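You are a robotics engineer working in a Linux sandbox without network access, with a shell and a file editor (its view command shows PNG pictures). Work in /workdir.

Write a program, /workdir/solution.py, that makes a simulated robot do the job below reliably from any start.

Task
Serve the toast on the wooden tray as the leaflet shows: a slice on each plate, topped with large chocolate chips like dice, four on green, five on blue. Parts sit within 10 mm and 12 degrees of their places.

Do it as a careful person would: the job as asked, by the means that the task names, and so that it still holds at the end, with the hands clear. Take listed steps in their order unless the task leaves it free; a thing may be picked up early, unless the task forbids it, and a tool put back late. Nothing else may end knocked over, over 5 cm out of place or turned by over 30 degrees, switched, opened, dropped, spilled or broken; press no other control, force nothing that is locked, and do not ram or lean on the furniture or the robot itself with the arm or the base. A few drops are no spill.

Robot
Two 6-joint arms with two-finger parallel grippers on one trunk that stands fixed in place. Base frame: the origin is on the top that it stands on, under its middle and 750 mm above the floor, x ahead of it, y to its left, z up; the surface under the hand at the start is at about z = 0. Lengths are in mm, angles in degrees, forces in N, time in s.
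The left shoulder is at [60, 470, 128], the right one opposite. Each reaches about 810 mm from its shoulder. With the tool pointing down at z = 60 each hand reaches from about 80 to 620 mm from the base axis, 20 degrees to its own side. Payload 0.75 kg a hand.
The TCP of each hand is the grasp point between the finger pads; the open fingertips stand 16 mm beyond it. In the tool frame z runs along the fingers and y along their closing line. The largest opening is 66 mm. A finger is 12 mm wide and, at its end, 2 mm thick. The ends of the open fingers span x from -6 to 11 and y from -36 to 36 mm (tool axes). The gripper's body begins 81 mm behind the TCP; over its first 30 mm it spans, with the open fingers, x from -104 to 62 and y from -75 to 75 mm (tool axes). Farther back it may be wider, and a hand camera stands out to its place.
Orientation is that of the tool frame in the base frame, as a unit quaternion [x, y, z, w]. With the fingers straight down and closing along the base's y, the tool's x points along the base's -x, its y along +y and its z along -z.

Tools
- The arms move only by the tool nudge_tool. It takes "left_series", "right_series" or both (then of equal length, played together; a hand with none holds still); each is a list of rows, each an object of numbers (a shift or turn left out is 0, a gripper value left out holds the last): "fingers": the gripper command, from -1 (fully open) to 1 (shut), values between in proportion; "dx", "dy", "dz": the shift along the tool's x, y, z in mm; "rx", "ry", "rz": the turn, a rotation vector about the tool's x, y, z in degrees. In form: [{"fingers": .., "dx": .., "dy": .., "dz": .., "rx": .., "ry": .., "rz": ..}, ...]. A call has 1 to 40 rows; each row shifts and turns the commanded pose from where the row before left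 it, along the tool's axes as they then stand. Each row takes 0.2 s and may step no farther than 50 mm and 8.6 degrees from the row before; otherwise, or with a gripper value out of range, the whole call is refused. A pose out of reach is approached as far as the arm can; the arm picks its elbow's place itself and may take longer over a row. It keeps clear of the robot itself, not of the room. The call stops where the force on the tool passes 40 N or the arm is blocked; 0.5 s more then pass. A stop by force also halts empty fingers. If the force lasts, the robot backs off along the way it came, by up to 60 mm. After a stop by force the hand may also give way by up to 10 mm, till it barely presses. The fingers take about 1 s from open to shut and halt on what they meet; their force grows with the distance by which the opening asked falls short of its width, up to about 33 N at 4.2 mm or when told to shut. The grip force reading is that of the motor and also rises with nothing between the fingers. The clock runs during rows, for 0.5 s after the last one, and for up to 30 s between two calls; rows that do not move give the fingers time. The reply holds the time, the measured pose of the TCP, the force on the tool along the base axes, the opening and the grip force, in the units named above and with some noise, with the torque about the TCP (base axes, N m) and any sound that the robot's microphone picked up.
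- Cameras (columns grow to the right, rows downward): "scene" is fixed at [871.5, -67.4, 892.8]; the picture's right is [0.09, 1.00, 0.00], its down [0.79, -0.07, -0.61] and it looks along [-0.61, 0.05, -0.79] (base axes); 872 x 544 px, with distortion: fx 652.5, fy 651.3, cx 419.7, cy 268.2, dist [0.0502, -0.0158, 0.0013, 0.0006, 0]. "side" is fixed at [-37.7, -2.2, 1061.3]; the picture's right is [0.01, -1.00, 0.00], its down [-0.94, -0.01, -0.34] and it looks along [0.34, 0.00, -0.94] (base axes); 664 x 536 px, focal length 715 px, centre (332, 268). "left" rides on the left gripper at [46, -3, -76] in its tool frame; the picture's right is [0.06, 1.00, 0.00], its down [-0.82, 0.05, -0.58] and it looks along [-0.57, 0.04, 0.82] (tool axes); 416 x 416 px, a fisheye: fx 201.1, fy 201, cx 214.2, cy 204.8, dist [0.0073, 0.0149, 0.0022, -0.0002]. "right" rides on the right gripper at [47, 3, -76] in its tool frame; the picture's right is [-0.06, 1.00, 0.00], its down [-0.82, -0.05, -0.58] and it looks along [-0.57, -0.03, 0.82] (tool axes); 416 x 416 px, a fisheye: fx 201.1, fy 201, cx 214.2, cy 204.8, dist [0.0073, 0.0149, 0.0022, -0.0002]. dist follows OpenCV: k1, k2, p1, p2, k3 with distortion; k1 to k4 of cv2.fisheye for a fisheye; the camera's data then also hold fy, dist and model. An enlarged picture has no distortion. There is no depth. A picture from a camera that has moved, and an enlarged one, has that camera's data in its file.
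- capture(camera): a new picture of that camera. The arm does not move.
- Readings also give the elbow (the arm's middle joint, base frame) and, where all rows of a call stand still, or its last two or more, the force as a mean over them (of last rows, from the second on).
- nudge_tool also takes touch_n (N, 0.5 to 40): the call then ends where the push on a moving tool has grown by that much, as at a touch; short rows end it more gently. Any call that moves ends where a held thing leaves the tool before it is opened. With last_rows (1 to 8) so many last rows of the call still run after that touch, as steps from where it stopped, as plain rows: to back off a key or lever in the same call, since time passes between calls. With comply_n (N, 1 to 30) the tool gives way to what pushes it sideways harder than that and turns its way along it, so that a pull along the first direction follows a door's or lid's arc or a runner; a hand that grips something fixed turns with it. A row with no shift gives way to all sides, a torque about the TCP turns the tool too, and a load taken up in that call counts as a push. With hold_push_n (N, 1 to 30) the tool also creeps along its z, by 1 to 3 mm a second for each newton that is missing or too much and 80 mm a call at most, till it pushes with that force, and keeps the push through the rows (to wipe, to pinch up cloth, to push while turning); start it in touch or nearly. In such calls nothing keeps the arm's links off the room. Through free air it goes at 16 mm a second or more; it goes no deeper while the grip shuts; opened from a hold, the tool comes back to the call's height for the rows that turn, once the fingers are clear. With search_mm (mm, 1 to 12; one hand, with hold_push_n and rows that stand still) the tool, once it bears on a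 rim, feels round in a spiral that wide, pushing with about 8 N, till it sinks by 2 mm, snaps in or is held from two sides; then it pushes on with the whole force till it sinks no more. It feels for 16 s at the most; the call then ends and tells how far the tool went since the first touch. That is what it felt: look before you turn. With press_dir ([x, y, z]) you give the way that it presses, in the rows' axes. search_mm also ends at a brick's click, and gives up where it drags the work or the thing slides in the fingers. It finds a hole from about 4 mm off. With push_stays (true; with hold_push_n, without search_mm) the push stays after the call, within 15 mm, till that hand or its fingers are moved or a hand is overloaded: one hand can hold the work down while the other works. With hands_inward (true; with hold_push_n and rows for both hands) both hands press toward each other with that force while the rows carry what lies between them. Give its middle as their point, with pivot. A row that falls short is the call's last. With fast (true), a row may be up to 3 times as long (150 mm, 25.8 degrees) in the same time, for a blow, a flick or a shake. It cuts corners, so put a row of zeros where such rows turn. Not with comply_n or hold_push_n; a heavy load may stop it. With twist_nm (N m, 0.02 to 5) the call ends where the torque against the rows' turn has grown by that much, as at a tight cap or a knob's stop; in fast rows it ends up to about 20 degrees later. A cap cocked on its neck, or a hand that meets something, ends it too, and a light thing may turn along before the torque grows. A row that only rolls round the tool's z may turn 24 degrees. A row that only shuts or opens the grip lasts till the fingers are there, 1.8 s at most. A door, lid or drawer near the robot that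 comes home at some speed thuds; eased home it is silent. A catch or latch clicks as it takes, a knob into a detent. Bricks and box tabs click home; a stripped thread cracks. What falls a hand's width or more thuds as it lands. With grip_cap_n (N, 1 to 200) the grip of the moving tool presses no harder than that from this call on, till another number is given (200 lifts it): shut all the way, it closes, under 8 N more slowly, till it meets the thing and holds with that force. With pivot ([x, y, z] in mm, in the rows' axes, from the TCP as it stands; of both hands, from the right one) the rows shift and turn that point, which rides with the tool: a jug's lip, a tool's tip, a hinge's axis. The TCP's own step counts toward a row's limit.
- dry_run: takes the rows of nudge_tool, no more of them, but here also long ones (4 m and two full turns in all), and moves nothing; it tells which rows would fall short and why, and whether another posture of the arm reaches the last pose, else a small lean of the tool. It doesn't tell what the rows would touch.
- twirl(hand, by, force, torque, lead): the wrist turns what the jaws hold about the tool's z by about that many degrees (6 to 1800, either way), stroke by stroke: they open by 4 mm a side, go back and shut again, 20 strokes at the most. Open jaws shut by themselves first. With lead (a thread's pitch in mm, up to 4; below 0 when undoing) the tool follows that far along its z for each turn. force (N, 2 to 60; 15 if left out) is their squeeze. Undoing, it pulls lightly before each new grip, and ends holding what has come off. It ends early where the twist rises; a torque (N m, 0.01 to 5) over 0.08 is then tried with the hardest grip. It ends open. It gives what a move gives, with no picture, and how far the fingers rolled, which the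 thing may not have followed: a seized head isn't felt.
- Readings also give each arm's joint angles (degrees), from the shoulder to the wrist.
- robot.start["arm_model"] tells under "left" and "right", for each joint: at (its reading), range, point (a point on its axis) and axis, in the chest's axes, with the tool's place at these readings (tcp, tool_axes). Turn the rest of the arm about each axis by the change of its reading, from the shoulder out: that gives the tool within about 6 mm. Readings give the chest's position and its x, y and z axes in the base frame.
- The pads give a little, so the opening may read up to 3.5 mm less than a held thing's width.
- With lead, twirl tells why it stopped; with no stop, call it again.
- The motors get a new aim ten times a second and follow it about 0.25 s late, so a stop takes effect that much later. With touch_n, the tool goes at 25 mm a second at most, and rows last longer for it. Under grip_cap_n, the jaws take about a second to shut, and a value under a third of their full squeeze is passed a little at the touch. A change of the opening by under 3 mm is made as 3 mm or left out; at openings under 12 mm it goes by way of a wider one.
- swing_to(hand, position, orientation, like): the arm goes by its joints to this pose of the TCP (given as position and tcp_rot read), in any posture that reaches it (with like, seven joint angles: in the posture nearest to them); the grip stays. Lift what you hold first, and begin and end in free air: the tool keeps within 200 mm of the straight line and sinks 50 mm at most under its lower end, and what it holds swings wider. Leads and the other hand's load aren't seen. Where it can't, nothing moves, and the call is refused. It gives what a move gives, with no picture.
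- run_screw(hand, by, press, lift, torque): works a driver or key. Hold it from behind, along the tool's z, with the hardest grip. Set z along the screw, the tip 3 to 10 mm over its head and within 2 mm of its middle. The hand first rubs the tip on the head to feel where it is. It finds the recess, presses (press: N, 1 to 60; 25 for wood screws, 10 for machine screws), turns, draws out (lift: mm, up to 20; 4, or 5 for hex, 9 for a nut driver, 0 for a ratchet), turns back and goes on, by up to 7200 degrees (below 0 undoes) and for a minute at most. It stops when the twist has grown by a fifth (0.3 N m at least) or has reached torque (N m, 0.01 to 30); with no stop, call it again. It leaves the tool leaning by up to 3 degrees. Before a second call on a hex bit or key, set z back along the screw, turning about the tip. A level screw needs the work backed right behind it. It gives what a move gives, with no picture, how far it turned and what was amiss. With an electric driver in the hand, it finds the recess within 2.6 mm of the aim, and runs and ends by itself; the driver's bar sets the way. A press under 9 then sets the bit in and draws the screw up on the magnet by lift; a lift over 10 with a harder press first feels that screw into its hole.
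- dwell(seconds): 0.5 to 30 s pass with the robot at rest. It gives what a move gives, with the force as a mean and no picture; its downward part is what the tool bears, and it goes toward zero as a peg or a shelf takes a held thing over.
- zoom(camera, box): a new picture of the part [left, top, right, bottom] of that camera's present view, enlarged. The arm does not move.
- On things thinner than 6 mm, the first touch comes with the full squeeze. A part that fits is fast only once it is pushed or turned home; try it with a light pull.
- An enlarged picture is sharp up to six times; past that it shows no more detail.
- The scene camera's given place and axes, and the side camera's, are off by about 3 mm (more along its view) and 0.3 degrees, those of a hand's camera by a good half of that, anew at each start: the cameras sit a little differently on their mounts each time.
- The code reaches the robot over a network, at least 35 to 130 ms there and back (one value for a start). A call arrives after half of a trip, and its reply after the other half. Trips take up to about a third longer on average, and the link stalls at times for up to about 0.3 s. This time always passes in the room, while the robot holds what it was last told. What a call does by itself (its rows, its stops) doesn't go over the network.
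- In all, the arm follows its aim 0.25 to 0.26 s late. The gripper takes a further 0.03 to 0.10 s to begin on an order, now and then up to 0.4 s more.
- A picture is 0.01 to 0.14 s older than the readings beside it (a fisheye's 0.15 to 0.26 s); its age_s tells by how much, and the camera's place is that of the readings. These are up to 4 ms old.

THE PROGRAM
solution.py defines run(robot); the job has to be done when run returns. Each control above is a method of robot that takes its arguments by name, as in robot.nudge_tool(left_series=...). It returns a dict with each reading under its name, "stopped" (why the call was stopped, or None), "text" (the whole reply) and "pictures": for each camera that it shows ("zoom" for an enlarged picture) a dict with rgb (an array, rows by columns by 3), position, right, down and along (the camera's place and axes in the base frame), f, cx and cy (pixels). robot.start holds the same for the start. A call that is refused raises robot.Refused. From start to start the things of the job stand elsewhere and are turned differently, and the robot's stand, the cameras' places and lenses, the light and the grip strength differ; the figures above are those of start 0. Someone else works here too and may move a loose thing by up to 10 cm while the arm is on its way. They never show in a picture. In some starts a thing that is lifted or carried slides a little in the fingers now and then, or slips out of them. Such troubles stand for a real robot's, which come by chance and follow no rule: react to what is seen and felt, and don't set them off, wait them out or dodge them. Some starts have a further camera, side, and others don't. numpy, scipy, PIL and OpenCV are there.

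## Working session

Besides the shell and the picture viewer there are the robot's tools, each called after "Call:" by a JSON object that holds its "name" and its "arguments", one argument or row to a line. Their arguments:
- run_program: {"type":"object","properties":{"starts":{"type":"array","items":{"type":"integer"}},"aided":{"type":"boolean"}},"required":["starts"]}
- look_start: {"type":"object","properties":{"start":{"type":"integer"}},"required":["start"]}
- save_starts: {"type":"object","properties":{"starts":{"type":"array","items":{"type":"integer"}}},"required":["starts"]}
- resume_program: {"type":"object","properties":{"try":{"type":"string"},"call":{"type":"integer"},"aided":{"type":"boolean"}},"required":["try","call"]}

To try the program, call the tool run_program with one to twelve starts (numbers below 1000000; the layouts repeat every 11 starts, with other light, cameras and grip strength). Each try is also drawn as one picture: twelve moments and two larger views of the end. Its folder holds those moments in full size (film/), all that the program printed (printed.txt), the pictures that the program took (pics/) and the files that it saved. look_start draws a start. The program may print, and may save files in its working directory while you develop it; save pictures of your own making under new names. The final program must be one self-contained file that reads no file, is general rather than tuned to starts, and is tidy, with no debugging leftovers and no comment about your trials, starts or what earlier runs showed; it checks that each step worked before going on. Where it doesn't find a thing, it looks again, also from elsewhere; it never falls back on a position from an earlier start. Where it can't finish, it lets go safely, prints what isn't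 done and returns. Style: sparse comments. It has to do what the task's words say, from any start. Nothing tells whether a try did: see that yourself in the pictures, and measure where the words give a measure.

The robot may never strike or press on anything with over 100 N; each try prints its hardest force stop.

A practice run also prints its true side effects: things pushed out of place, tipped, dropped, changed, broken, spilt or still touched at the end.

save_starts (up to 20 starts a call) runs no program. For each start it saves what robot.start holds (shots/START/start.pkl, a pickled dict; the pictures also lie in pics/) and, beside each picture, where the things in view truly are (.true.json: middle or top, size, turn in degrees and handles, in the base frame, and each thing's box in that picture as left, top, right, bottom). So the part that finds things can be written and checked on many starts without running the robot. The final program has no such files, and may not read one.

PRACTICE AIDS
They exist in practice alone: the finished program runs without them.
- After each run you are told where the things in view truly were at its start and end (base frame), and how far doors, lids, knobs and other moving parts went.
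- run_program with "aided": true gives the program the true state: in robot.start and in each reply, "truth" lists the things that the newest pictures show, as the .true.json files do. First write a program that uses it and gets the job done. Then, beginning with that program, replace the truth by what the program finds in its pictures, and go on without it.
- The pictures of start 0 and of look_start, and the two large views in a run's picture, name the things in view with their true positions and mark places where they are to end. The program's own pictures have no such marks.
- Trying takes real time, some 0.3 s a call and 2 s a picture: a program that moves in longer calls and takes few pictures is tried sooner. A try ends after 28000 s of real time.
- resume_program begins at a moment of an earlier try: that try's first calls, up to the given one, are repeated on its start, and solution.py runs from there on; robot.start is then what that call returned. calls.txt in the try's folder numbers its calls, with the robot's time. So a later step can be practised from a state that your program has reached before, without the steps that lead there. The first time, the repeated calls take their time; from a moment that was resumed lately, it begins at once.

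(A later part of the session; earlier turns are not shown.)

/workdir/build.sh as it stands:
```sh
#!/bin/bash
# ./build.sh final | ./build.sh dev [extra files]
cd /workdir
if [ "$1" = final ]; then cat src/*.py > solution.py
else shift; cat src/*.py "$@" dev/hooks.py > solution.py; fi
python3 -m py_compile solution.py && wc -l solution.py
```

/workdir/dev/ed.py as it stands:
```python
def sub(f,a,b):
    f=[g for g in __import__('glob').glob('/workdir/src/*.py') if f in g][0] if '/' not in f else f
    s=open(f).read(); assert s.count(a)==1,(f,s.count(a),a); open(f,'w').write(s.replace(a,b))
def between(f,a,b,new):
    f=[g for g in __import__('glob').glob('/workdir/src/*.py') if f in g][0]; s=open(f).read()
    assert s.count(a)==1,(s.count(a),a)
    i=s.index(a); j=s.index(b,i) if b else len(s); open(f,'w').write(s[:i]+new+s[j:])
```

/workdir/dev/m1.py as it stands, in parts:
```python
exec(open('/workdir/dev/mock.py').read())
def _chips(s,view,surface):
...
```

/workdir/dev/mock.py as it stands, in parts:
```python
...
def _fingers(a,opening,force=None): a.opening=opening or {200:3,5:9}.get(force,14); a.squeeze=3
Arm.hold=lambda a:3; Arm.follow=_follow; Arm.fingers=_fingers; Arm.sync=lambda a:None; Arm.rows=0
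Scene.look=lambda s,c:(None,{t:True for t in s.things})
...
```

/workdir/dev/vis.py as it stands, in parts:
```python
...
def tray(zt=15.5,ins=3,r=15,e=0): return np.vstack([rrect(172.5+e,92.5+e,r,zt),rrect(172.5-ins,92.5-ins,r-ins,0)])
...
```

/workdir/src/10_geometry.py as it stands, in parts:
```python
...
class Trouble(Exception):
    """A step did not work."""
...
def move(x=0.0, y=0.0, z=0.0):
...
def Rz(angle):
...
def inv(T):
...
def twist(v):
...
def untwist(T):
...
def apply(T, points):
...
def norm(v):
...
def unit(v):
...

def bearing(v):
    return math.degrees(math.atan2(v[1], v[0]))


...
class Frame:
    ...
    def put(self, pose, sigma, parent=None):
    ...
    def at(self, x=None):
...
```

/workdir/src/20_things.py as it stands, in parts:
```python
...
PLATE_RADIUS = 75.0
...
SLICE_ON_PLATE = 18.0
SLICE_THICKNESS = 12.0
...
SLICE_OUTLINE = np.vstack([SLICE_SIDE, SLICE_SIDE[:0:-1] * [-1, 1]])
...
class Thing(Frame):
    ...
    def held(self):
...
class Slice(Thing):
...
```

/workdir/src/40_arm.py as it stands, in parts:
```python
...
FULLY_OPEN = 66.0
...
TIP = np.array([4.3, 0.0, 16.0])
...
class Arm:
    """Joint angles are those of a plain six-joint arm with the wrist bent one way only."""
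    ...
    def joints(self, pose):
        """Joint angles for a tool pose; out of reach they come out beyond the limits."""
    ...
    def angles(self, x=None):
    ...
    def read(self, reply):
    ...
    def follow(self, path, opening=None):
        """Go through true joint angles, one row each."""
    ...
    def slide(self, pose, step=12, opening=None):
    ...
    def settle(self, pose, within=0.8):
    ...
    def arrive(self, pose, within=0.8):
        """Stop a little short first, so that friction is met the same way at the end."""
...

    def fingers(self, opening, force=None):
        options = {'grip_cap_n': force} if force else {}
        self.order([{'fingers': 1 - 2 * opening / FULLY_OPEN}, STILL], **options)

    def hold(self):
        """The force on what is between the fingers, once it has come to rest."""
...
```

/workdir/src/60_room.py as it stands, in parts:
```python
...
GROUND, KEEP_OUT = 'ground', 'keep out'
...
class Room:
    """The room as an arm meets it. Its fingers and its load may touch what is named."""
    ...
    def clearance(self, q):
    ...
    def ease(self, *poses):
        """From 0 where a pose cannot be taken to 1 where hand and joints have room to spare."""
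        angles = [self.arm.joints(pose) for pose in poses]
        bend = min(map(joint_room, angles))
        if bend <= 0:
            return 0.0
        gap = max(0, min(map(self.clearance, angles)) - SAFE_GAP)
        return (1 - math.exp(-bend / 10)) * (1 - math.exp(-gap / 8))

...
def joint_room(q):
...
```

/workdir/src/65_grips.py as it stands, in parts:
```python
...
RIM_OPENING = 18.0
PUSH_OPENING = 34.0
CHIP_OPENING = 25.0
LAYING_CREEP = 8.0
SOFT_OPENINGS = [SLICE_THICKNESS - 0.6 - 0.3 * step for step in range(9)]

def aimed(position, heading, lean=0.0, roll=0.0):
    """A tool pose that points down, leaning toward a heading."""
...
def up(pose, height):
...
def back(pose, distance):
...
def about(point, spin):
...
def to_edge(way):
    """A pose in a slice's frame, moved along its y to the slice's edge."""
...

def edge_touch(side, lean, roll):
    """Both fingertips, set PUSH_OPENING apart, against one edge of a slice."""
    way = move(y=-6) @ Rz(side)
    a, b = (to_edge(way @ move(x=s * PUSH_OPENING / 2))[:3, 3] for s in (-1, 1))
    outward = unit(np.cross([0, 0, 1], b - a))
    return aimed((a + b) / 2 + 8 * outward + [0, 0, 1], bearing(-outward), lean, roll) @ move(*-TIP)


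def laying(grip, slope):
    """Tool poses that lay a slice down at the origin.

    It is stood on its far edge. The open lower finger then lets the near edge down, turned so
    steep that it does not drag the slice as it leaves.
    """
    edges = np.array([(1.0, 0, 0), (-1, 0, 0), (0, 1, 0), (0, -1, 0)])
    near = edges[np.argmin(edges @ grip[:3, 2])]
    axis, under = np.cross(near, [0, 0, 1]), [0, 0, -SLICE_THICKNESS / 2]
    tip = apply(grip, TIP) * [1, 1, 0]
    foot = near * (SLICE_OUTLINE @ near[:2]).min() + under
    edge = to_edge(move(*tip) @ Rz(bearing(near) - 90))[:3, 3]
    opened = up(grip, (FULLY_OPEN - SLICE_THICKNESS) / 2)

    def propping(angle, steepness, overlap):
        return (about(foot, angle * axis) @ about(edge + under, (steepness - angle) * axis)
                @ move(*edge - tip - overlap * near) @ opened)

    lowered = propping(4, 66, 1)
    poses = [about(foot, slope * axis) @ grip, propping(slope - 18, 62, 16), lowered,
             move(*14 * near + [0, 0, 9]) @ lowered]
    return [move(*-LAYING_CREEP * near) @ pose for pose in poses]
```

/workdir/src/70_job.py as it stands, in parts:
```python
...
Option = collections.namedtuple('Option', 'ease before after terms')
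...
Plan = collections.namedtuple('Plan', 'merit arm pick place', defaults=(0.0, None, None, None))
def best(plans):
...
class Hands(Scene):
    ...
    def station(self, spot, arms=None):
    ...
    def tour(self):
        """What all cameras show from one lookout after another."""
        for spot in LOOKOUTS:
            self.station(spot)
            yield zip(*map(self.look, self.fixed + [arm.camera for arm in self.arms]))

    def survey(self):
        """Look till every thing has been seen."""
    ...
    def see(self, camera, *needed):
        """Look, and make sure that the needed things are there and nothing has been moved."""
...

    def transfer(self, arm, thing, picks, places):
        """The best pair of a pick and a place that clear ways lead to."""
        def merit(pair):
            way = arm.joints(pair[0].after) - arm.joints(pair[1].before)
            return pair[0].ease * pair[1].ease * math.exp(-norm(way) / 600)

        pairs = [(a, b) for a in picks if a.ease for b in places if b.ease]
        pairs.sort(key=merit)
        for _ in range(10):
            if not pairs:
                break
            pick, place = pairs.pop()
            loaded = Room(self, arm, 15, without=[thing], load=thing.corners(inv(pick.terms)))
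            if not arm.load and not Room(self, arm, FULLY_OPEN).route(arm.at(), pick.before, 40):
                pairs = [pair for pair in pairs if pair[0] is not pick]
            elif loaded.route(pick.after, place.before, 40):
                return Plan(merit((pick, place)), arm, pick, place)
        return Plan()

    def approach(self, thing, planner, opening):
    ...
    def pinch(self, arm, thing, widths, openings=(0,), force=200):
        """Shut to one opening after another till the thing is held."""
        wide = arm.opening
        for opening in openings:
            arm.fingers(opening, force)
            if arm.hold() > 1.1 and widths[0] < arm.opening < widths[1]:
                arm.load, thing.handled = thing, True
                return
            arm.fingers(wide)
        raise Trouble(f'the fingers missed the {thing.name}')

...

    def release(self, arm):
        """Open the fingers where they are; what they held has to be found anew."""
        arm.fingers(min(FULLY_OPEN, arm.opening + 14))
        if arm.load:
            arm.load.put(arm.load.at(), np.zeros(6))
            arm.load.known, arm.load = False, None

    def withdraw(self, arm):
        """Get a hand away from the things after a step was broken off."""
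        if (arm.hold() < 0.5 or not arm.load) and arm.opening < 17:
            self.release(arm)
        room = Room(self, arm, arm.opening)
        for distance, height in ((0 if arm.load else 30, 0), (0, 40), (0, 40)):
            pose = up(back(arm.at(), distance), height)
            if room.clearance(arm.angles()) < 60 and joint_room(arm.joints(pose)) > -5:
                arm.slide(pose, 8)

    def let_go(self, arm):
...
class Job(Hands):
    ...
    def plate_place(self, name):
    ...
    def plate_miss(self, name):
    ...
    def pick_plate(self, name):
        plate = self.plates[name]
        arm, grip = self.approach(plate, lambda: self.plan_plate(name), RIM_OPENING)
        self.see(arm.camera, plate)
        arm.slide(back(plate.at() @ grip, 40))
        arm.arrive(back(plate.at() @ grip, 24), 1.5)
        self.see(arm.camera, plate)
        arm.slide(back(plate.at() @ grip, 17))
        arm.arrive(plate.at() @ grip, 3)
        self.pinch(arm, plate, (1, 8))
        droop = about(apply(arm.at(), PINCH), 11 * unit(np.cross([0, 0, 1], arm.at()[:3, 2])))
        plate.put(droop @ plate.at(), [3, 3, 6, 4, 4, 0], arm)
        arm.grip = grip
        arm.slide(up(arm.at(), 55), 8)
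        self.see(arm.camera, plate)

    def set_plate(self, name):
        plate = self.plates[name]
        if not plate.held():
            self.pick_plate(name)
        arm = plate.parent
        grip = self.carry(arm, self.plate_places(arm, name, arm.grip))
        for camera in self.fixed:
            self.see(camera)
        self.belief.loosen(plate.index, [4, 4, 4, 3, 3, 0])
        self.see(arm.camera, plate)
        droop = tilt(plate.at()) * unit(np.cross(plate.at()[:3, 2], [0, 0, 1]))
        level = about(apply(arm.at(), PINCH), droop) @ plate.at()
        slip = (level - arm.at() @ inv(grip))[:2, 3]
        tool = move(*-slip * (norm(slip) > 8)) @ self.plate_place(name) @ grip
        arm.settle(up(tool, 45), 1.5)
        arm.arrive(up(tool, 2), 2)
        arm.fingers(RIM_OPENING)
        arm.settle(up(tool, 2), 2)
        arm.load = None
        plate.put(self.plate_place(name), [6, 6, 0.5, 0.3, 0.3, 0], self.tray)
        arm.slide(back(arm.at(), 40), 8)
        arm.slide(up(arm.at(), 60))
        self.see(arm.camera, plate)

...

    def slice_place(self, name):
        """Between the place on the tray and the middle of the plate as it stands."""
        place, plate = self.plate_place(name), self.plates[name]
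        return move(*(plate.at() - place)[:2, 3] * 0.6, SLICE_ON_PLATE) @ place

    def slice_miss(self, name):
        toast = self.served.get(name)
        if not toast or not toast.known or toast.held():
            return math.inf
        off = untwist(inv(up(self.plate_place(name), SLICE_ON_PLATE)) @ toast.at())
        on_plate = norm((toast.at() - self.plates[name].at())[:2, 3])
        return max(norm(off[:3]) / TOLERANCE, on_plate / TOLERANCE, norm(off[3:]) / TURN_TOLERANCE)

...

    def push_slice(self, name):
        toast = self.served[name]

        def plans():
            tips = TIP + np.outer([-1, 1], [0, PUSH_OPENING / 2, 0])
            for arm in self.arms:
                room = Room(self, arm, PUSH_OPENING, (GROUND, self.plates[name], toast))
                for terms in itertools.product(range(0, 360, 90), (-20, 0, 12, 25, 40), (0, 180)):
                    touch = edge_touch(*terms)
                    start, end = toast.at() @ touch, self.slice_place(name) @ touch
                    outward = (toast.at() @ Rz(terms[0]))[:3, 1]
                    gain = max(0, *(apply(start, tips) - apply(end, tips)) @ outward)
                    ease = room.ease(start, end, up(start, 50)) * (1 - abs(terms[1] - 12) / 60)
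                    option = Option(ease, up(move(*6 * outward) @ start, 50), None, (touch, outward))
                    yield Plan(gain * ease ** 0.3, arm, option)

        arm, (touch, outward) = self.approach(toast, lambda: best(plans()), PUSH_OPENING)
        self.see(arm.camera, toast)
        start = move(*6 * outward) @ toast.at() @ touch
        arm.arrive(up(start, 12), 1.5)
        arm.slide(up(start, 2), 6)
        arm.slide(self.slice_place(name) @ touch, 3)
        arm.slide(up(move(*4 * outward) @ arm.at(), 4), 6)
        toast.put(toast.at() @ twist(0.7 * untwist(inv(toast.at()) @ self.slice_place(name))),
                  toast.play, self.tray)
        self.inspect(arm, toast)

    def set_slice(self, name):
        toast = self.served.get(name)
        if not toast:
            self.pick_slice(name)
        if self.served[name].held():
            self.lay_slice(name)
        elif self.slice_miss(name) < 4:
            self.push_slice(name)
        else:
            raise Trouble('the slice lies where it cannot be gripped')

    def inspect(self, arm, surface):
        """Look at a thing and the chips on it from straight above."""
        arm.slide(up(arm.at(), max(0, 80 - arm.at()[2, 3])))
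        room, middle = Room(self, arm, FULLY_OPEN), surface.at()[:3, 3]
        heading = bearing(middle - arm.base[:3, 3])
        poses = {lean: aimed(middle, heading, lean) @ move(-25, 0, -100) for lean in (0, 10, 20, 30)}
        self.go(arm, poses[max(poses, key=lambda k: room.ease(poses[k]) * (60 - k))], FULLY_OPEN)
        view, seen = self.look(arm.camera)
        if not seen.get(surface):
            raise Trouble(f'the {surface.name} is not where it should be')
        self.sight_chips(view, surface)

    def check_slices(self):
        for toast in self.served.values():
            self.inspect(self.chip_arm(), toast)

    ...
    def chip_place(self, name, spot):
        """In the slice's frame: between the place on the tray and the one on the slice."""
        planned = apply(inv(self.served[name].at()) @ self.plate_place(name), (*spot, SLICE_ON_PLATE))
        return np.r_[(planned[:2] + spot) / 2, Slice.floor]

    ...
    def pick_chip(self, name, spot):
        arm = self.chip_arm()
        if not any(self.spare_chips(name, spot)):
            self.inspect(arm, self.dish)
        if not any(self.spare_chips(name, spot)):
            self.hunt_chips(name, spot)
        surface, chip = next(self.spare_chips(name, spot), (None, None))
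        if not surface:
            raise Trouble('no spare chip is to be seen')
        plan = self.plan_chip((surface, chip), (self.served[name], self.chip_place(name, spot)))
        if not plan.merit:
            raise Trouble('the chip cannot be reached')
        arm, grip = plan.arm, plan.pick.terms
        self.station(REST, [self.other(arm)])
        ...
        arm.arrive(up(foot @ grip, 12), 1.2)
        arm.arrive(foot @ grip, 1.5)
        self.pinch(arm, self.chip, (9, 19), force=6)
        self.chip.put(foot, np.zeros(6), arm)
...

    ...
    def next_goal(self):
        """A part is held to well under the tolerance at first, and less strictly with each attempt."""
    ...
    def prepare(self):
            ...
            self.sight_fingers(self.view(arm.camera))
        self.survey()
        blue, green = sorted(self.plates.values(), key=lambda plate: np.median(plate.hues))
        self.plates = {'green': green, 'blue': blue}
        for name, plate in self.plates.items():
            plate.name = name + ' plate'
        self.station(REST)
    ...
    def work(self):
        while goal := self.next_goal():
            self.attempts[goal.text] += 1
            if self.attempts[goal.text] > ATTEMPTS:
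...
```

```bash
cd /workdir && cp -r src src_026 && cat > /tmp/e.py <<'EOF'
exec(open('/workdir/dev/ed.py').read())
sub('65_', "LAYING_CREEP = 8.0\nSOFT_OPENINGS = [SLICE_THICKNESS - 0.6 - 0.3 * step for step in range(9)]",
    "SOFT_OPENINGS = [SLICE_THICKNESS - squeeze for squeeze in (0.6, 0.6, 0.9, 1.3, 1.8, 2.4, 3)]")
between('65_', "def edge_touch(", None, '''def edge_touch(side, lean, roll):
    """Both fingertips, set PUSH_OPENING apart, against one edge of a slice."""
    way = move(y=-6) @ Rz(side)
    a, b = (to_edge(way @ move(x=s * PUSH_OPENING / 2))[:3, 3] for s in (-1, 1))
    outward = unit(np.cross([0, 0, 1], b - a))
    middle = (a + b) / 2 + 8 * outward + [0, 0, 1]
    return aimed(middle, bearing(-outward), lean, roll) @ move(*-TIP), outward


def rim_touch(side, lean, roll):
    """Both open fingertips against a plate's rim, just above the tray's wall."""
    outward = Rz(side)[:3, 1]
    middle = (math.sqrt(PLATE_RADIUS ** 2 - (FULLY_OPEN / 2) ** 2) + 6) * outward + [0, 0, 14]
    return aimed(middle, bearing(-outward), lean, roll) @ move(*-TIP), outward


def laying(grip, slope):
    """Tool poses that lay a slice down at the origin.

    It is stood on its far edge. The open lower finger then lets the near edge down, turned so
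    steep that it does not drag the slice as it leaves. Stood on a side, a slice rolls a little
    toward its round end.
    """
    edges = np.array([(1.0, 0, 0), (-1, 0, 0), (0, 1, 0), (0, -1, 0)])
    near = edges[np.argmin(edges @ grip[:3, 2])]
    axis, under = np.cross(near, [0, 0, 1]), [0, 0, -SLICE_THICKNESS / 2]
    tip = apply(grip, TIP) * [1, 1, 0]
    foot = near * (SLICE_OUTLINE @ near[:2]).min() + under
    edge = to_edge(move(*tip) @ Rz(bearing(near) - 90))[:3, 3]
    opened = up(grip, (FULLY_OPEN - SLICE_THICKNESS) / 2)

    def propping(angle, steepness, overlap):
        return (about(foot, angle * axis) @ about(edge + under, (steepness - angle) * axis)
                @ move(*edge - tip - overlap * near) @ opened)

    steep = propping(17, 77, 13)
    poses = [about(foot, slope * axis) @ grip, propping(slope - 17, 62, 16), steep,
             move(*16 * near) @ steep]
    return [move(*-2 * near - [0, 4 * abs(near[0]), 0]) @ pose for pose in poses]
''')
sub('40_', '''    def fingers(self, opening, force=None):''', '''    def relax(self):
        """Stop leaning on whatever the hand has met."""
        self.way, self.bias = np.zeros(6), np.zeros(6)
        self.follow([self.angles()])

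    def fingers(self, opening, force=None):''')
sub('70_', "arm.hold() > 1.1 and", "arm.hold() > 0.7 and")
sub('70_', '''        arm.fingers(RIM_OPENING)
        arm.settle(up(tool, 2), 2)
        arm.load = None
        plate.put(self.plate_place(name), [6, 6, 0.5, 0.3, 0.3, 0], self.tray)
        arm.slide(back(arm.at(), 40), 8)
''', '''        arm.relax()
        arm.fingers(16)
        arm.load = None
        plate.put(self.plate_place(name), [6, 6, 0.5, 0.3, 0.3, 0], self.tray)
        arm.slide(up(back(arm.at(), 2), 4), opening=28)
        arm.slide(back(arm.at(), 40), 8)
''')
sub('70_', '''    def set_plate(self, name):
        plate = self.plates[name]
        if not plate.held():
            self.pick_plate(name)
        arm = plate.parent
''', '''    def lay_plate(self, name):
        plate = self.plates[name]
        arm = plate.parent
''')
sub('70_', '''        self.see(arm.camera, plate)

    # Slices
''', '''        self.see(arm.camera, plate)

    def set_plate(self, name):
        plate = self.plates[name]
        if self.plate_miss(name) < 2:
            place = self.plate_place(name) @ Rz(bearing(plate.at()[:, 0]) - bearing(self.plate_place(name)[:, 0]))
            side = bearing((inv(place) @ plate.at())[:, 3]) - 90
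            self.push(plate, place, rim_touch, [side], FULLY_OPEN, self.tray)
        elif name in self.served and not self.served[name].held():
            raise Trouble('the plate cannot be lifted with the slice on it')
        else:
            if not plate.held():
                self.pick_plate(name)
            self.lay_plate(name)

    # Slices
''')
between('70_', "    def push_slice(", "    def set_slice(", "")
sub('70_', "            self.push_slice(name)\n", """            self.push(toast, self.slice_place(name), edge_touch, range(0, 360, 90), PUSH_OPENING,
                      self.plates[name])
""")
s=open('/workdir/src/70_job.py').read()
i=s.index("    def inspect("); j=s.index("    def check_slices(")
insp=s[i:j]; s=s[:i]+s[j:]
s=s.replace("    def transfer(", insp+"    def transfer(")
open('/workdir/src/70_job.py','w').write(s)
sub('70_', '''    def release(self, arm):''', '''    def push(self, thing, place, touches, sides, opening, support):
        """Push a thing on the tray to its place, from the side where that gains most."""
        place = inv(self.tray.at()) @ place
        tips = TIP + np.outer([-1, 1], [0, opening / 2, 0])

        def stroke(touch, outward):
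            return thing.at() @ move(*5 * outward) @ touch, self.tray.at() @ place @ touch

        def plans():
            for arm in self.arms:
                room = Room(self, arm, opening, (GROUND, support, thing))
                for side, lean, roll in itertools.product(sides, (-20, 0, 12, 25, 40), (0, 180)):
                    touch, outward = touches(side, lean, roll)
                    start, end = stroke(touch, outward)
                    ways = apply(touch, tips) - apply(inv(thing.at()) @ end, tips)
                    ease = room.ease(start, end, up(start, 50)) * (1 - abs(lean - 10) / 60)
                    yield Plan(max(0, *ways @ outward) * ease ** 0.3, arm,
                               Option(ease, up(start, 50), None, (touch, outward)))

        arm, terms = self.approach(thing, lambda: best(plans()), opening)
        self.see(arm.camera, thing)
        start, end = stroke(*terms)
        arm.arrive(up(start, 12), 1.5)
        arm.slide(up(start, 2), 6)
        arm.slide(end, 3)
        arm.slide(up(move(*4 * thing.at()[:3, :3] @ terms[1]) @ arm.at(), 4), 6)
        pushed = untwist(inv(thing.at()) @ self.tray.at() @ place)
        thing.put(thing.at() @ twist(0.7 * pushed), thing.play, self.tray)
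        self.inspect(arm, thing)

    def release(self, arm):''')
sub('70_', '''        arm.arrive(foot @ grip, 1.5)
''', '''        arm.arrive(up(foot @ grip, 0.5), 1.5)
        arm.relax()
''')
sub('70_', '''            if room.clearance(arm.angles()) < 60 and joint_room(arm.joints(pose)) > -5:
                arm.slide(pose, 8)
''', '''            if room.clearance(arm.angles()) > 60:
                break
            if joint_room(arm.joints(pose)) > -5:
                arm.slide(pose, 8)
            else:
                arm.follow([arm.angles() - [0, rise, 0, 0, 0, 0] for rise in range(1, 6)])
''')
sub('/workdir/dev/mock.py', "Arm.hold=lambda a:3;", "Arm.relax=lambda a:None; Arm.hold=lambda a:3;")
EOF
python3 /tmp/e.py && nproc && (for n in 0 1 2 3 4 5 6 7 8 9 10; do echo $n; done | OMP_NUM_THREADS=1 xargs -P 4 -n 1 python3 dev/m1.py) 2>&1 | cut -c1-330
```

```text
2
l:green 0.51 45 | r:blue  0.42 45 | l:slice 0.86 (0, 37) | l:slice 0.80 (180, 37) | r:chip 0.57 0 | r:chip 0.50 0 | r:chip 0.64 0 | r:chip 0.64 0 | r:chip 0.56 12 | r:chip 0.45 12 | r:chip 0.59 24 | r:chip 0.56 0 | r:chip 0.58 12 | 
== 2 end 180 rows 1560 45.1s
l:green 0.82 45 | r:blue  0.54 45 | l:slice 0.42 (0, 45) | l:slice 0.73 (180, 37) | r:chip 0.54 12 | r:chip 0.55 0 | r:chip 0.58 24 | r:chip 0.55 12 | r:chip 0.65 0 | r:chip 0.66 0 | r:chip 0.66 0 | r:chip 0.63 0 | r:chip 0.65 0 | 
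== 0 end 180 rows 1642 46.3s
l:green 0.57 45 | r:blue  0.38 45 | l:slice 0.72 (0, 37) | l:slice 0.63 (0, 53) | r:chip 0.66 0 | r:chip 0.65 0 | r:chip 0.67 0 | r:chip 0.67 0 | r:chip 0.63 0 | r:chip 0.62 0 | r:chip 0.54 0 | r:chip 0.65 0 | r:chip 0.63 0 | 
== 3 end 0 rows 1624 47.1s
l:green 0.50 45 | r:blue  0.61 45 | l:slice 0.64 (180, 53) | l:slice 0.59 (180, 53) | r:chip 0.48 24 | r:chip 0.48 12 | r:chip 0.57 24 | r:chip 0.58 12 | r:chip 0.66 0 | r:chip 0.64 0 | r:chip 0.66 0 | r:chip 0.66 0 | r:chip 0.67 0 | 
== 1 end 180 rows 1521 56.1s
l:green 0.77 45 | r:blue  0.57 45 | r:slice 0.58 (180, 37) |    joint limit right -14 [ 58.7  19.6 102.7 -20.4  29.1 150.3]
r:slice 0.74 (0, 45) | r:chip 0.61 0 | r:chip 0.64 0 | r:chip 0.59 12 | r:chip 0.60 0 | r:chip 0.66 0 | r:chip 0.67 0 | r:chip 0.67 0 | r:chip 0.65 0 | r:chip 0.66 0 | 
== 4 end 0 rows 1698 40.4s
l:green 0.57 45 | r:blue  0.47 45 | l:slice 0.81 (0, 37) | l:slice 0.74 (180, 37) | r:chip 0.64 0 | r:chip 0.63 0 | r:chip 0.66 0 | r:chip 0.66 0 | r:chip 0.56 0 | r:chip 0.48 0 | r:chip 0.56 12 | r:chip 0.63 0 | r:chip 0.59 0 | 
== 6 end 0 rows 1666 41.1s
l:green 0.56 45 | r:blue  0.55 45 | l:slice 0.81 (180, 37) | l:slice 0.76 (180, 37) | r:chip 0.57 0 | r:chip 0.57 0 | r:chip 0.64 0 | r:chip 0.64 0 | r:chip 0.59 0 | r:chip 0.43 0 | r:chip 0.58 12 | r:chip 0.63 0 | r:chip 0.62 0 | 
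== 5 end 0 rows 1680 54.0s
l:green 0.57 45 | r:blue  0.48 45 | l:slice 0.87 (0, 37) | l:slice 0.78 (180, 37) | r:chip 0.58 0 | r:chip 0.54 0 | r:chip 0.65 0 | r:chip 0.64 0 | r:chip 0.59 12 | r:chip 0.54 12 | r:chip 0.61 24 | r:chip 0.59 0 | r:chip 0.45 0 | 
== 7 end 180 rows 1506 56.6s
l:green 0.78 45 | r:blue  0.56 45 | l:slice 0.67 (0, 37) | l:slice 0.64 (180, 45) | r:chip 0.60 12 | r:chip 0.61 0 | r:chip 0.43 12 | r:chip 0.43 0 | r:chip 0.66 0 | r:chip 0.66 0 | r:chip 0.67 0 | r:chip 0.65 0 | r:chip 0.66 0 | 
== 10 end 180 rows 1697 44.7s
l:green 0.51 45 | r:blue  0.61 45 | l:slice 0.75 (180, 45) | l:slice 0.67 (180, 45) | r:chip 0.57 24 | r:chip 0.58 12 | r:chip 0.61 24 | r:chip 0.46 0 | r:chip 0.66 0 | r:chip 0.65 0 | r:chip 0.66 0 | r:chip 0.66 0 | r:chip 0.67 0 | 
== 9 end 180 rows 1541 58.1s
l:green 0.52 45 | r:blue  0.52 45 | l:slice 0.73 (180, 45) | l:slice 0.65 (180, 45) | r:chip 0.59 24 | r:chip 0.59 12 | r:chip 0.43 12 | r:chip 0.54 0 | r:chip 0.66 0 | r:chip 0.66 0 | r:chip 0.67 0 | r:chip 0.66 0 | r:chip 0.67 0 | 
== 8 end 0 rows 1562 60.8s
```

```bash
cd /workdir && cat > /tmp/e.py <<'EOF'
exec(open('/workdir/dev/ed.py').read())
sub('60_', "        bend = min(map(joint_room, angles))\n", "        bend = min(80 - np.ptp(angles, axis=0).max(), *map(joint_room, angles))\n")
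sub('10_', "def bearing(v):", '''def at_most(length, v):
    return unit(v) * min(length, norm(v))


def bearing(v):''')
between('70_', "    def set_plate(", "    # Slices", '''    def set_plate(self, name):
        plate = self.plates[name]
        if self.plate_miss(name) < (6 if name in self.served else 2):
            place = move(*self.plate_place(name)[:3, 3]) @ Rz(bearing(plate.at()[:, 0]))
            side = bearing((inv(place) @ plate.at())[:, 3]) - 90
            self.push(plate, place, rim_touch, [side], FULLY_OPEN, self.tray)
        else:
            if not plate.held():
                self.pick_plate(name)
            self.lay_plate(name)

''')
between('70_', "    def slice_place(", "    def slice_miss(", '''    def slice_place(self, name):
        """The middle of the plate as it stands, a little toward its place on the tray."""
        off = (self.plates[name].at() - self.plate_place(name))[:2, 3]
        return move(*off - at_most(3, 0.4 * off), SLICE_ON_PLATE) @ self.plate_place(name)

''')
sub('70_', "return np.r_[(planned[:2] + spot) / 2, Slice.floor]", "return np.r_[spot + at_most(4, (planned[:2] - spot) / 2), Slice.floor]")
sub('70_', '''        while goal := self.next_goal():
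            self.attempts''', '''        goal = self.next_goal()
        while goal:
            self.attempts''')
sub('70_', '''                self.survey()

    def serve(''', '''                self.survey()
            if not any(arm.load for arm in self.arms):
                goal = self.next_goal()

    def serve(''')
sub('70_', '''            self.station(spot)
            yield zip''', '''            for arm in self.arms:
                with contextlib.suppress(Trouble):
                    self.station(spot, [arm])
            yield zip''')
EOF
python3 /tmp/e.py && grep -n "def station" -A7 src/70_job.py && (for n in 4 0; do echo $n; done | OMP_NUM_THREADS=1 xargs -P 2 -n 1 python3 dev/m1.py) 2>&1 | cut -c1-330
```

```text
34:    def station(self, spot, arms=None):
35-        (x, y, z), heading, lean = spot
36-        for arm in sorted(arms or self.arms, key=lambda arm: arm.sign * arm.at()[1, 3]):
37-            pose = aimed((x, y * arm.sign, z), heading * arm.sign, lean)
38-            if not arm.load and norm(untwist(inv(pose) @ arm.at())) > 25:
39-                self.go(arm, pose, FULLY_OPEN)
40-
41-    def tour(self):
l:green 0.57 45 | r:blue  0.31 45 | l:slice 0.64 (0, 53) | l:slice 0.63 (0, 53) | r:chip 0.66 0 | r:chip 0.65 0 | r:chip 0.67 0 | r:chip 0.67 0 | r:chip 0.61 0 | r:chip 0.60 0 | r:chip 0.60 12 | r:chip 0.64 0 | r:chip 0.61 0 | 
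== 4 end 180 rows 1519 27.1s
l:green 0.82 45 | r:blue  0.54 45 | l:slice 0.42 (0, 45) | l:slice 0.73 (180, 37) | r:chip 0.54 12 | r:chip 0.55 0 | r:chip 0.58 24 | r:chip 0.55 12 | r:chip 0.65 0 | r:chip 0.66 0 | r:chip 0.66 0 | r:chip 0.63 0 | r:chip 0.65 0 | 
== 0 end 180 rows 1642 34.7s
```

```bash
cd /workdir && cat > /tmp/e.py <<'EOF'
exec(open('/workdir/dev/ed.py').read())
sub('70_', '''            for arm in self.arms:
                with contextlib.suppress(Trouble):
                    self.station(spot, [arm])
''', '''            with contextlib.suppress(Trouble):
                self.station(spot)
''')
EOF
python3 /tmp/e.py; ls runs/026_start0 | head; ls runs/026_start0/film | tail -5; ./build.sh dev dev/talk.py
```

```text
calls.txt
diag.txt
film
film.png
log.pkl
pics
printed.txt
solution.py
07_372s.png
08_439s.png
09_543s.png
10_676s.png
11_816s.png
1834 solution.py
```

Call:
{"name": "run_program", "arguments": {
  "starts": [4,7,12,14,16,19],
  "aided": true
}}

```text
start 4: the program ran to its end; ended at 778 s after 429 calls; force stops 0; side effects: none; picture: runs/027_start4/film.png
truly, at the start (base frame, mm): wooden tray middle [273.0, -42.0, 9.0], turned -170.0 degrees; green plate middle [206.0, 325.0, 10.0], turned -108.0 degrees; toast slice middle [399.0, 173.0, 67.0], turned -104.0 degrees; large chocolate chip middle [471.0, -366.0, 10.0], turned -84.0 degrees; large chocolate chip middle [501.0, -338.0, 10.0], turned -37.0 degrees; large chocolate chip middle [498.0, -297.0, 10.0], turned 10.0 degrees; large chocolate chip middle [464.0, -274.0, 10.0], turned 57.0 degrees; blue plate middle [242.0, -360.0, 10.0], turned -67.0 degrees; toast slice middle [450.0, 161.0, 67.0], turned -104.0 degrees; large chocolate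 chip middle [425.0, -286.0, 10.0], turned 104.0 degrees; large chocolate chip middle [410.0, -324.0, 10.0], turned 151.0 degrees; large chocolate chip middle [431.0, -360.0, 10.0], turned -162.0 degrees; large chocolate chip middle [471.0, -330.0, 10.0], turned -115.0 degrees; large chocolate chip middle [442.0, -312.0, 10.0], turned -68.0 degrees; wooden toast stand middle [424.0, 167.0, 28.0], turned -104.0 degrees; wide yellow dish middle [457.0, -321.0, 16.0], turned -84.0 degrees
truly, at the end (base frame, mm): wooden tray middle [274.0, -42.0, 9.0], turned -170.0 degrees; green plate middle [196.0, -54.0, 15.0], turned -97.0 degrees; toast slice middle [192.0, -46.0, 23.0], turned -171.0 degrees; large chocolate chip middle [332.0, -54.0, 35.0], turned -45.0 degrees; large chocolate chip middle [371.0, 6.0, 35.0], turned 5.0 degrees; large chocolate chip middle [351.0, -24.0, 35.0], turned 50.0 degrees; large chocolate chip middle [223.0, -74.0, 34.0], turned 106.0 degrees; blue plate middle [354.0, -27.0, 15.0], turned -77.0 degrees; toast slice middle [351.0, -20.0, 23.0], turned -171.0 degrees; large chocolate chip middle [174.0, -82.0, 35.0], turned 148.0 degrees; large chocolate chip middle [163.0, -28.0, 36.0], turned -152.0 degrees; large chocolate chip middle [379.0, -46.0, 34.0], turned -124.0 degrees; large chocolate chip middle [324.0, 0.0, 35.0], turned -74.0 degrees; large chocolate chip middle [213.0, -21.0, 35.0], turned -22.0 degrees; wide yellow dish middle [481.0, -311.0, 16.0], turned -87.0 degrees; wooden toast stand middle [424.0, 167.0, 28.0], turned -104.0 degrees
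chip 1 on blue: the dish has moved; looking again
The toast is served.
calls 429 pics 97 time 777.5

start 7: the program ran to its end; ended at 742 s after 398 calls; force stops 0; side effects: none; picture: runs/027_start7/film.png
truly, at the start (base frame, mm): wooden tray middle [286.0, 20.0, 9.0], turned 174.0 degrees; green plate middle [214.0, 306.0, 10.0], turned 174.0 degrees; toast slice middle [377.0, 262.0, 67.0], turned -84.0 degrees; large chocolate chip middle [458.0, -332.0, 10.0], turned -89.0 degrees; large chocolate chip middle [490.0, -307.0, 10.0], turned -42.0 degrees; large chocolate chip middle [491.0, -266.0, 10.0], turned 5.0 degrees; large chocolate chip middle [459.0, -240.0, 10.0], turned 52.0 degrees; blue plate middle [147.0, -254.0, 10.0], turned 90.0 degrees; toast slice middle [428.0, 268.0, 67.0], turned -84.0 degrees; large chocolate chip middle [419.0, -249.0, 10.0], turned 99.0 degrees; large chocolate chip middle [401.0, -286.0, 10.0], turned 146.0 degrees; large chocolate chip middle [418.0, -323.0, 10.0], turned -167.0 degrees; large chocolate chip middle [461.0, -296.0, 10.0], turned -120.0 degrees; large chocolate chip middle [434.0, -276.0, 10.0], turned -73.0 degrees; wide yellow dish middle [448.0, -286.0, 16.0], turned -89.0 degrees; wooden toast stand middle [403.0, 265.0, 28.0], turned -84.0 degrees
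truly, at the end (base frame, mm): wooden tray middle [286.0, 20.0, 9.0], turned 174.0 degrees; green plate middle [208.0, 25.0, 15.0], turned 168.0 degrees; toast slice middle [366.0, 16.0, 23.0], turned -5.0 degrees; large chocolate chip middle [338.0, -13.0, 35.0], turned -59.0 degrees; large chocolate chip middle [345.0, 44.0, 35.0], turned 3.0 degrees; large chocolate chip middle [367.0, 13.0, 35.0], turned 34.0 degrees; large chocolate chip middle [227.0, 4.0, 34.0], turned 95.0 degrees; blue plate middle [367.0, 8.0, 15.0], turned -127.0 degrees; toast slice middle [209.0, 34.0, 23.0], turned 175.0 degrees; large chocolate chip middle [179.0, 7.0, 34.0], turned 160.0 degrees; large chocolate chip middle [185.0, 61.0, 36.0], turned -150.0 degrees; large chocolate chip middle [387.0, -17.0, 34.0], turned -107.0 degrees; large chocolate chip middle [394.0, 40.0, 35.0], turned -133.0 degrees; large chocolate chip middle [232.0, 54.0, 35.0], turned -14.0 degrees; wooden toast stand middle [402.0, 265.0, 28.0], turned -84.0 degrees; wide yellow dish middle [449.0, -284.0, 16.0], turned -89.0 degrees
The toast is served.
calls 398 pics 90 time 741.5

start 12: the program ran to its end; ended at 722 s after 393 calls; force stops 0; side effects: none; picture: runs/027_start12/film.png
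truly, at the start (base frame, mm): wooden tray middle [281.0, 12.0, 9.0], turned 83.0 degrees; green plate middle [158.0, 305.0, 10.0], turned 86.0 degrees; toast slice middle [351.0, 328.0, 67.0], turned -94.0 degrees; large chocolate chip middle [567.0, -281.0, 10.0], turned -52.0 degrees; large chocolate chip middle [578.0, -242.0, 10.0], turned -5.0 degrees; large chocolate chip middle [553.0, -209.0, 10.0], turned 42.0 degrees; large chocolate chip middle [512.0, -208.0, 10.0], turned 89.0 degrees; blue plate middle [148.0, -307.0, 10.0], turned -19.0 degrees; toast slice middle [403.0, 325.0, 67.0], turned -94.0 degrees; large chocolate chip middle [486.0, -239.0, 10.0], turned 136.0 degrees; large chocolate chip middle [494.0, -279.0, 10.0], turned -177.0 degrees; large chocolate chip middle [530.0, -298.0, 10.0], turned -130.0 degrees; large chocolate chip middle [548.0, -251.0, 10.0], turned -83.0 degrees; large chocolate chip middle [514.0, -251.0, 10.0], turned -36.0 degrees; leaflet middle [569.0, 142.0, 133.0], turned -92.0 degrees; wooden toast stand middle [377.0, 326.0, 28.0], turned -94.0 degrees
truly, at the end (base frame, mm): wooden tray middle [281.0, 12.0, 9.0], turned 83.0 degrees; green plate middle [284.0, 92.0, 15.0], turned -88.0 degrees; toast slice middle [279.0, -67.0, 23.0], turned -94.0 degrees; large chocolate chip middle [244.0, -90.0, 34.0], turned -22.0 degrees; large chocolate chip middle [255.0, 73.0, 35.0], turned 40.0 degrees; large chocolate chip middle [273.0, -66.0, 35.0], turned 90.0 degrees; large chocolate chip middle [301.0, -47.0, 35.0], turned 120.0 degrees; blue plate middle [273.0, -69.0, 15.0], turned 44.0 degrees; toast slice middle [285.0, 92.0, 23.0], turned -99.0 degrees; large chocolate chip middle [312.0, 115.0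, 34.0], turned -149.0 degrees; large chocolate chip middle [297.0, -95.0, 35.0], turned -152.0 degrees; large chocolate chip middle [248.0, -42.0, 35.0], turned -84.0 degrees; large chocolate chip middle [261.0, 121.0, 35.0], turned -9.0 degrees; large chocolate chip middle [310.0, 63.0, 35.0], turned 9.0 degrees; wooden toast stand middle [376.0, 326.0, 28.0], turned -93.0 degrees; wide yellow dish middle [534.0, -236.0, 16.0], turned -52.0 degrees
STOPPED 91 stopped in row 1 (left hand): the held thing left the tool; the commanded pose is now the measured one
The toast is served.
calls 393 pics 87 time 721.8

start 14: the program ran to its end; ended at 675 s after 374 calls; force stops 0; side effects: none; picture: runs/027_start14/film.png
truly, at the start (base frame, mm): wooden tray middle [260.0, -45.0, 9.0], turned 4.0 degrees; green plate middle [208.0, 301.0, 10.0], turned -27.0 degrees; toast slice middle [404.0, 253.0, 67.0], turned -122.0 degrees; large chocolate chip middle [477.0, -319.0, 10.0], turned -102.0 degrees; large chocolate chip middle [514.0, -302.0, 10.0], turned -55.0 degrees; large chocolate chip middle [524.0, -262.0, 10.0], turned -8.0 degrees; large chocolate chip middle [499.0, -229.0, 10.0], turned 39.0 degrees; blue plate middle [278.0, -294.0, 10.0], turned -94.0 degrees; toast slice middle [448.0, 225.0, 67.0], turned -122.0 degrees; large chocolate chip middle [459.0, -229.0, 10.0], turned 86.0 degrees; large chocolate chip middle [432.0, -260.0, 10.0], turned 133.0 degrees; large chocolate chip middle [441.0, -300.0, 10.0], turned 180.0 degrees; large chocolate chip middle [488.0, -284.0, 10.0], turned -133.0 degrees; large chocolate chip middle [467.0, -258.0, 10.0], turned -86.0 degrees; wide yellow dish middle [478.0, -271.0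, 16.0], turned -102.0 degrees; wooden toast stand middle [426.0, 239.0, 28.0], turned -122.0 degrees
truly, at the end (base frame, mm): wooden tray middle [260.0, -45.0, 9.0], turned 4.0 degrees; green plate middle [177.0, -52.0, 15.0], turned -24.0 degrees; toast slice middle [176.0, -44.0, 23.0], turned -174.0 degrees; large chocolate chip middle [319.0, -67.0, 35.0], turned -55.0 degrees; large chocolate chip middle [312.0, -13.0, 35.0], turned -11.0 degrees; large chocolate chip middle [340.0, -38.0, 35.0], turned 21.0 degrees; large chocolate chip middle [204.0, -72.0, 34.0], turned 82.0 degrees; blue plate middle [339.0, -40.0, 15.0], turned -70.0 degrees; toast slice middle [339.0, -33.0, 23.0], turned -174.0 degrees; large chocolate chip middle [155.0, -77.0, 34.0], turned 131.0 degrees; large chocolate chip middle [152.0, -24.0, 35.0], turned -179.0 degrees; large chocolate chip middle [367.0, -63.0, 35.0], turned -150.0 degrees; large chocolate chip middle [359.0, -10.0, 35.0], turned -117.0 degrees; large chocolate chip middle [199.0, -20.0, 35.0], turned -42.0 degrees; wooden toast stand middle [425.0, 239.0, 28.0], turned -123.0 degrees; wide yellow dish middle [483.0, -272.0, 16.0], turned -101.0 degrees
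The toast is served.
calls 374 pics 86 time 675.1

start 16: the program ran to its end; ended at 851 s after 419 calls; force stops 0; side effects: none; picture: runs/027_start16/film.png
truly, at the start (base frame, mm): wooden tray middle [269.0, 9.0, 9.0], turned -15.0 degrees; green plate middle [179.0, 287.0, 10.0], turned -48.0 degrees; toast slice middle [413.0, 270.0, 67.0], turned -106.0 degrees; large chocolate chip middle [448.0, -435.0, 10.0], turned -90.0 degrees; large chocolate chip middle [481.0, -411.0, 10.0], turned -43.0 degrees; large chocolate chip middle [482.0, -370.0, 10.0], turned 4.0 degrees; large chocolate chip middle [451.0, -344.0, 10.0], turned 51.0 degrees; blue plate middle [166.0, -261.0, 10.0], turned 12.0 degrees; toast slice middle [463.0, 256.0, 67.0], turned -106.0 degrees; large chocolate chip middle [411.0, -351.0, 10.0], turned 98.0 degrees; large chocolate chip middle [392.0, -387.0, 10.0], turned 145.0 degrees; large chocolate chip middle [408.0, -424.0, 10.0], turned -168.0 degrees; large chocolate chip middle [452.0, -400.0, 10.0], turned -121.0 degrees; large chocolate chip middle [425.0, -379.0, 10.0], turned -74.0 degrees; wide yellow dish middle [439.0, -389.0, 16.0], turned -90.0 degrees; leaflet middle [616.0, -14.0, 133.0], turned -89.0 degrees
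truly, at the end (base frame, mm): wooden tray middle [269.0, 9.0, 9.0], turned -15.0 degrees; green plate middle [188.0, 29.0, 15.0], turned 137.0 degrees; toast slice middle [190.0, 31.0, 23.0], turned 168.0 degrees; large chocolate chip middle [316.0, -28.0, 35.0], turned -48.0 degrees; large chocolate chip middle [381.0, 13.0, 35.0], turned 31.0 degrees; large chocolate chip middle [350.0, -9.0, 35.0], turned 64.0 degrees; large chocolate chip middle [207.0, -2.0, 35.0], turned 111.0 degrees; blue plate middle [348.0, -10.0, 15.0], turned 147.0 degrees; toast slice middle [351.0, -7.0, 23.0], turned -12.0 degrees; large chocolate chip middle [157.0, 11.0, 35.0], turned 156.0 degrees; large chocolate chip middle [172.0, 61.0, 35.0], turned -125.0 degrees; large chocolate chip middle [366.0, -41.0, 35.0], turned -125.0 degrees; large chocolate chip middle [329.0, 21.0, 35.0], turned -47.0 degrees; large chocolate chip middle [219.0, 49.0, 35.0], turned 1.0 degrees; wide yellow dish middle [451.0, -388.0, 16.0], turned -89.0 degrees; wooden toast stand middle [438.0, 263.0, 28.0], turned -106.0 degrees
The toast is served.
calls 419 pics 92 time 851.0

start 19: the program ran to its end; ended at 721 s after 401 calls; force stops 0; side effects: none; picture: runs/027_start19/film.png
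truly, at the start (base frame, mm): wooden tray middle [245.0, 0.0, 9.0], turned -90.0 degrees; green plate middle [18.0, 178.0, 10.0], turned -17.0 degrees; toast slice middle [334.0, 283.0, 67.0], turned -94.0 degrees; large chocolate chip middle [378.0, -335.0, 10.0], turned -81.0 degrees; large chocolate chip middle [407.0, -305.0, 10.0], turned -34.0 degrees; large chocolate chip middle [402.0, -265.0, 10.0], turned 13.0 degrees; large chocolate chip middle [367.0, -244.0, 10.0], turned 60.0 degrees; blue plate middle [123.0, -274.0, 10.0], turned 179.0 degrees; toast slice middle [386.0, 280.0, 67.0], turned -94.0 degrees; large chocolate chip middle [329.0, -257.0, 10.0], turned 107.0 degrees; large chocolate chip middle [316.0, -296.0, 10.0], turned 154.0 degrees; large chocolate chip middle [338.0, -330.0, 10.0], turned -159.0 degrees; large chocolate chip middle [377.0, -299.0, 10.0], turned -112.0 degrees; large chocolate chip middle [347.0, -282.0, 10.0], turned -65.0 degrees; wide yellow dish middle [362.0, -290.0, 16.0], turned -81.0 degrees; wooden toast stand middle [360.0, 281.0, 28.0], turned -94.0 degrees
truly, at the end (base frame, mm): wooden tray middle [245.0, 0.0, 9.0], turned -90.0 degrees; green plate middle [244.0, 81.0, 15.0], turned -49.0 degrees; toast slice middle [250.0, -84.0, 23.0], turned -88.0 degrees; large chocolate chip middle [218.0, -60.0, 34.0], turned -38.0 degrees; large chocolate chip middle [272.0, -60.0, 35.0], turned -4.0 degrees; large chocolate chip middle [247.0, -83.0, 35.0], turned 45.0 degrees; large chocolate chip middle [220.0, 56.0, 35.0], turned 76.0 degrees; blue plate middle [242.0, -83.0, 15.0], turned -129.0 degrees; toast slice middle [252.0, 81.0, 23.0], turned -90.0 degrees; large chocolate chip middle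 [220.0, 104.0, 34.0], turned -148.0 degrees; large chocolate chip middle [275.0, 105.0, 35.0], turned -87.0 degrees; large chocolate chip middle [220.0, -108.0, 35.0], turned -115.0 degrees; large chocolate chip middle [274.0, -107.0, 35.0], turned -82.0 degrees; large chocolate chip middle [275.0, 57.0, 35.0], turned 26.0 degrees; wide yellow dish middle [361.0, -292.0, 16.0], turned -82.0 degrees; wooden toast stand middle [360.0, 281.0, 28.0], turned -94.0 degrees
The toast is served.
calls 401 pics 90 time 720.6
```

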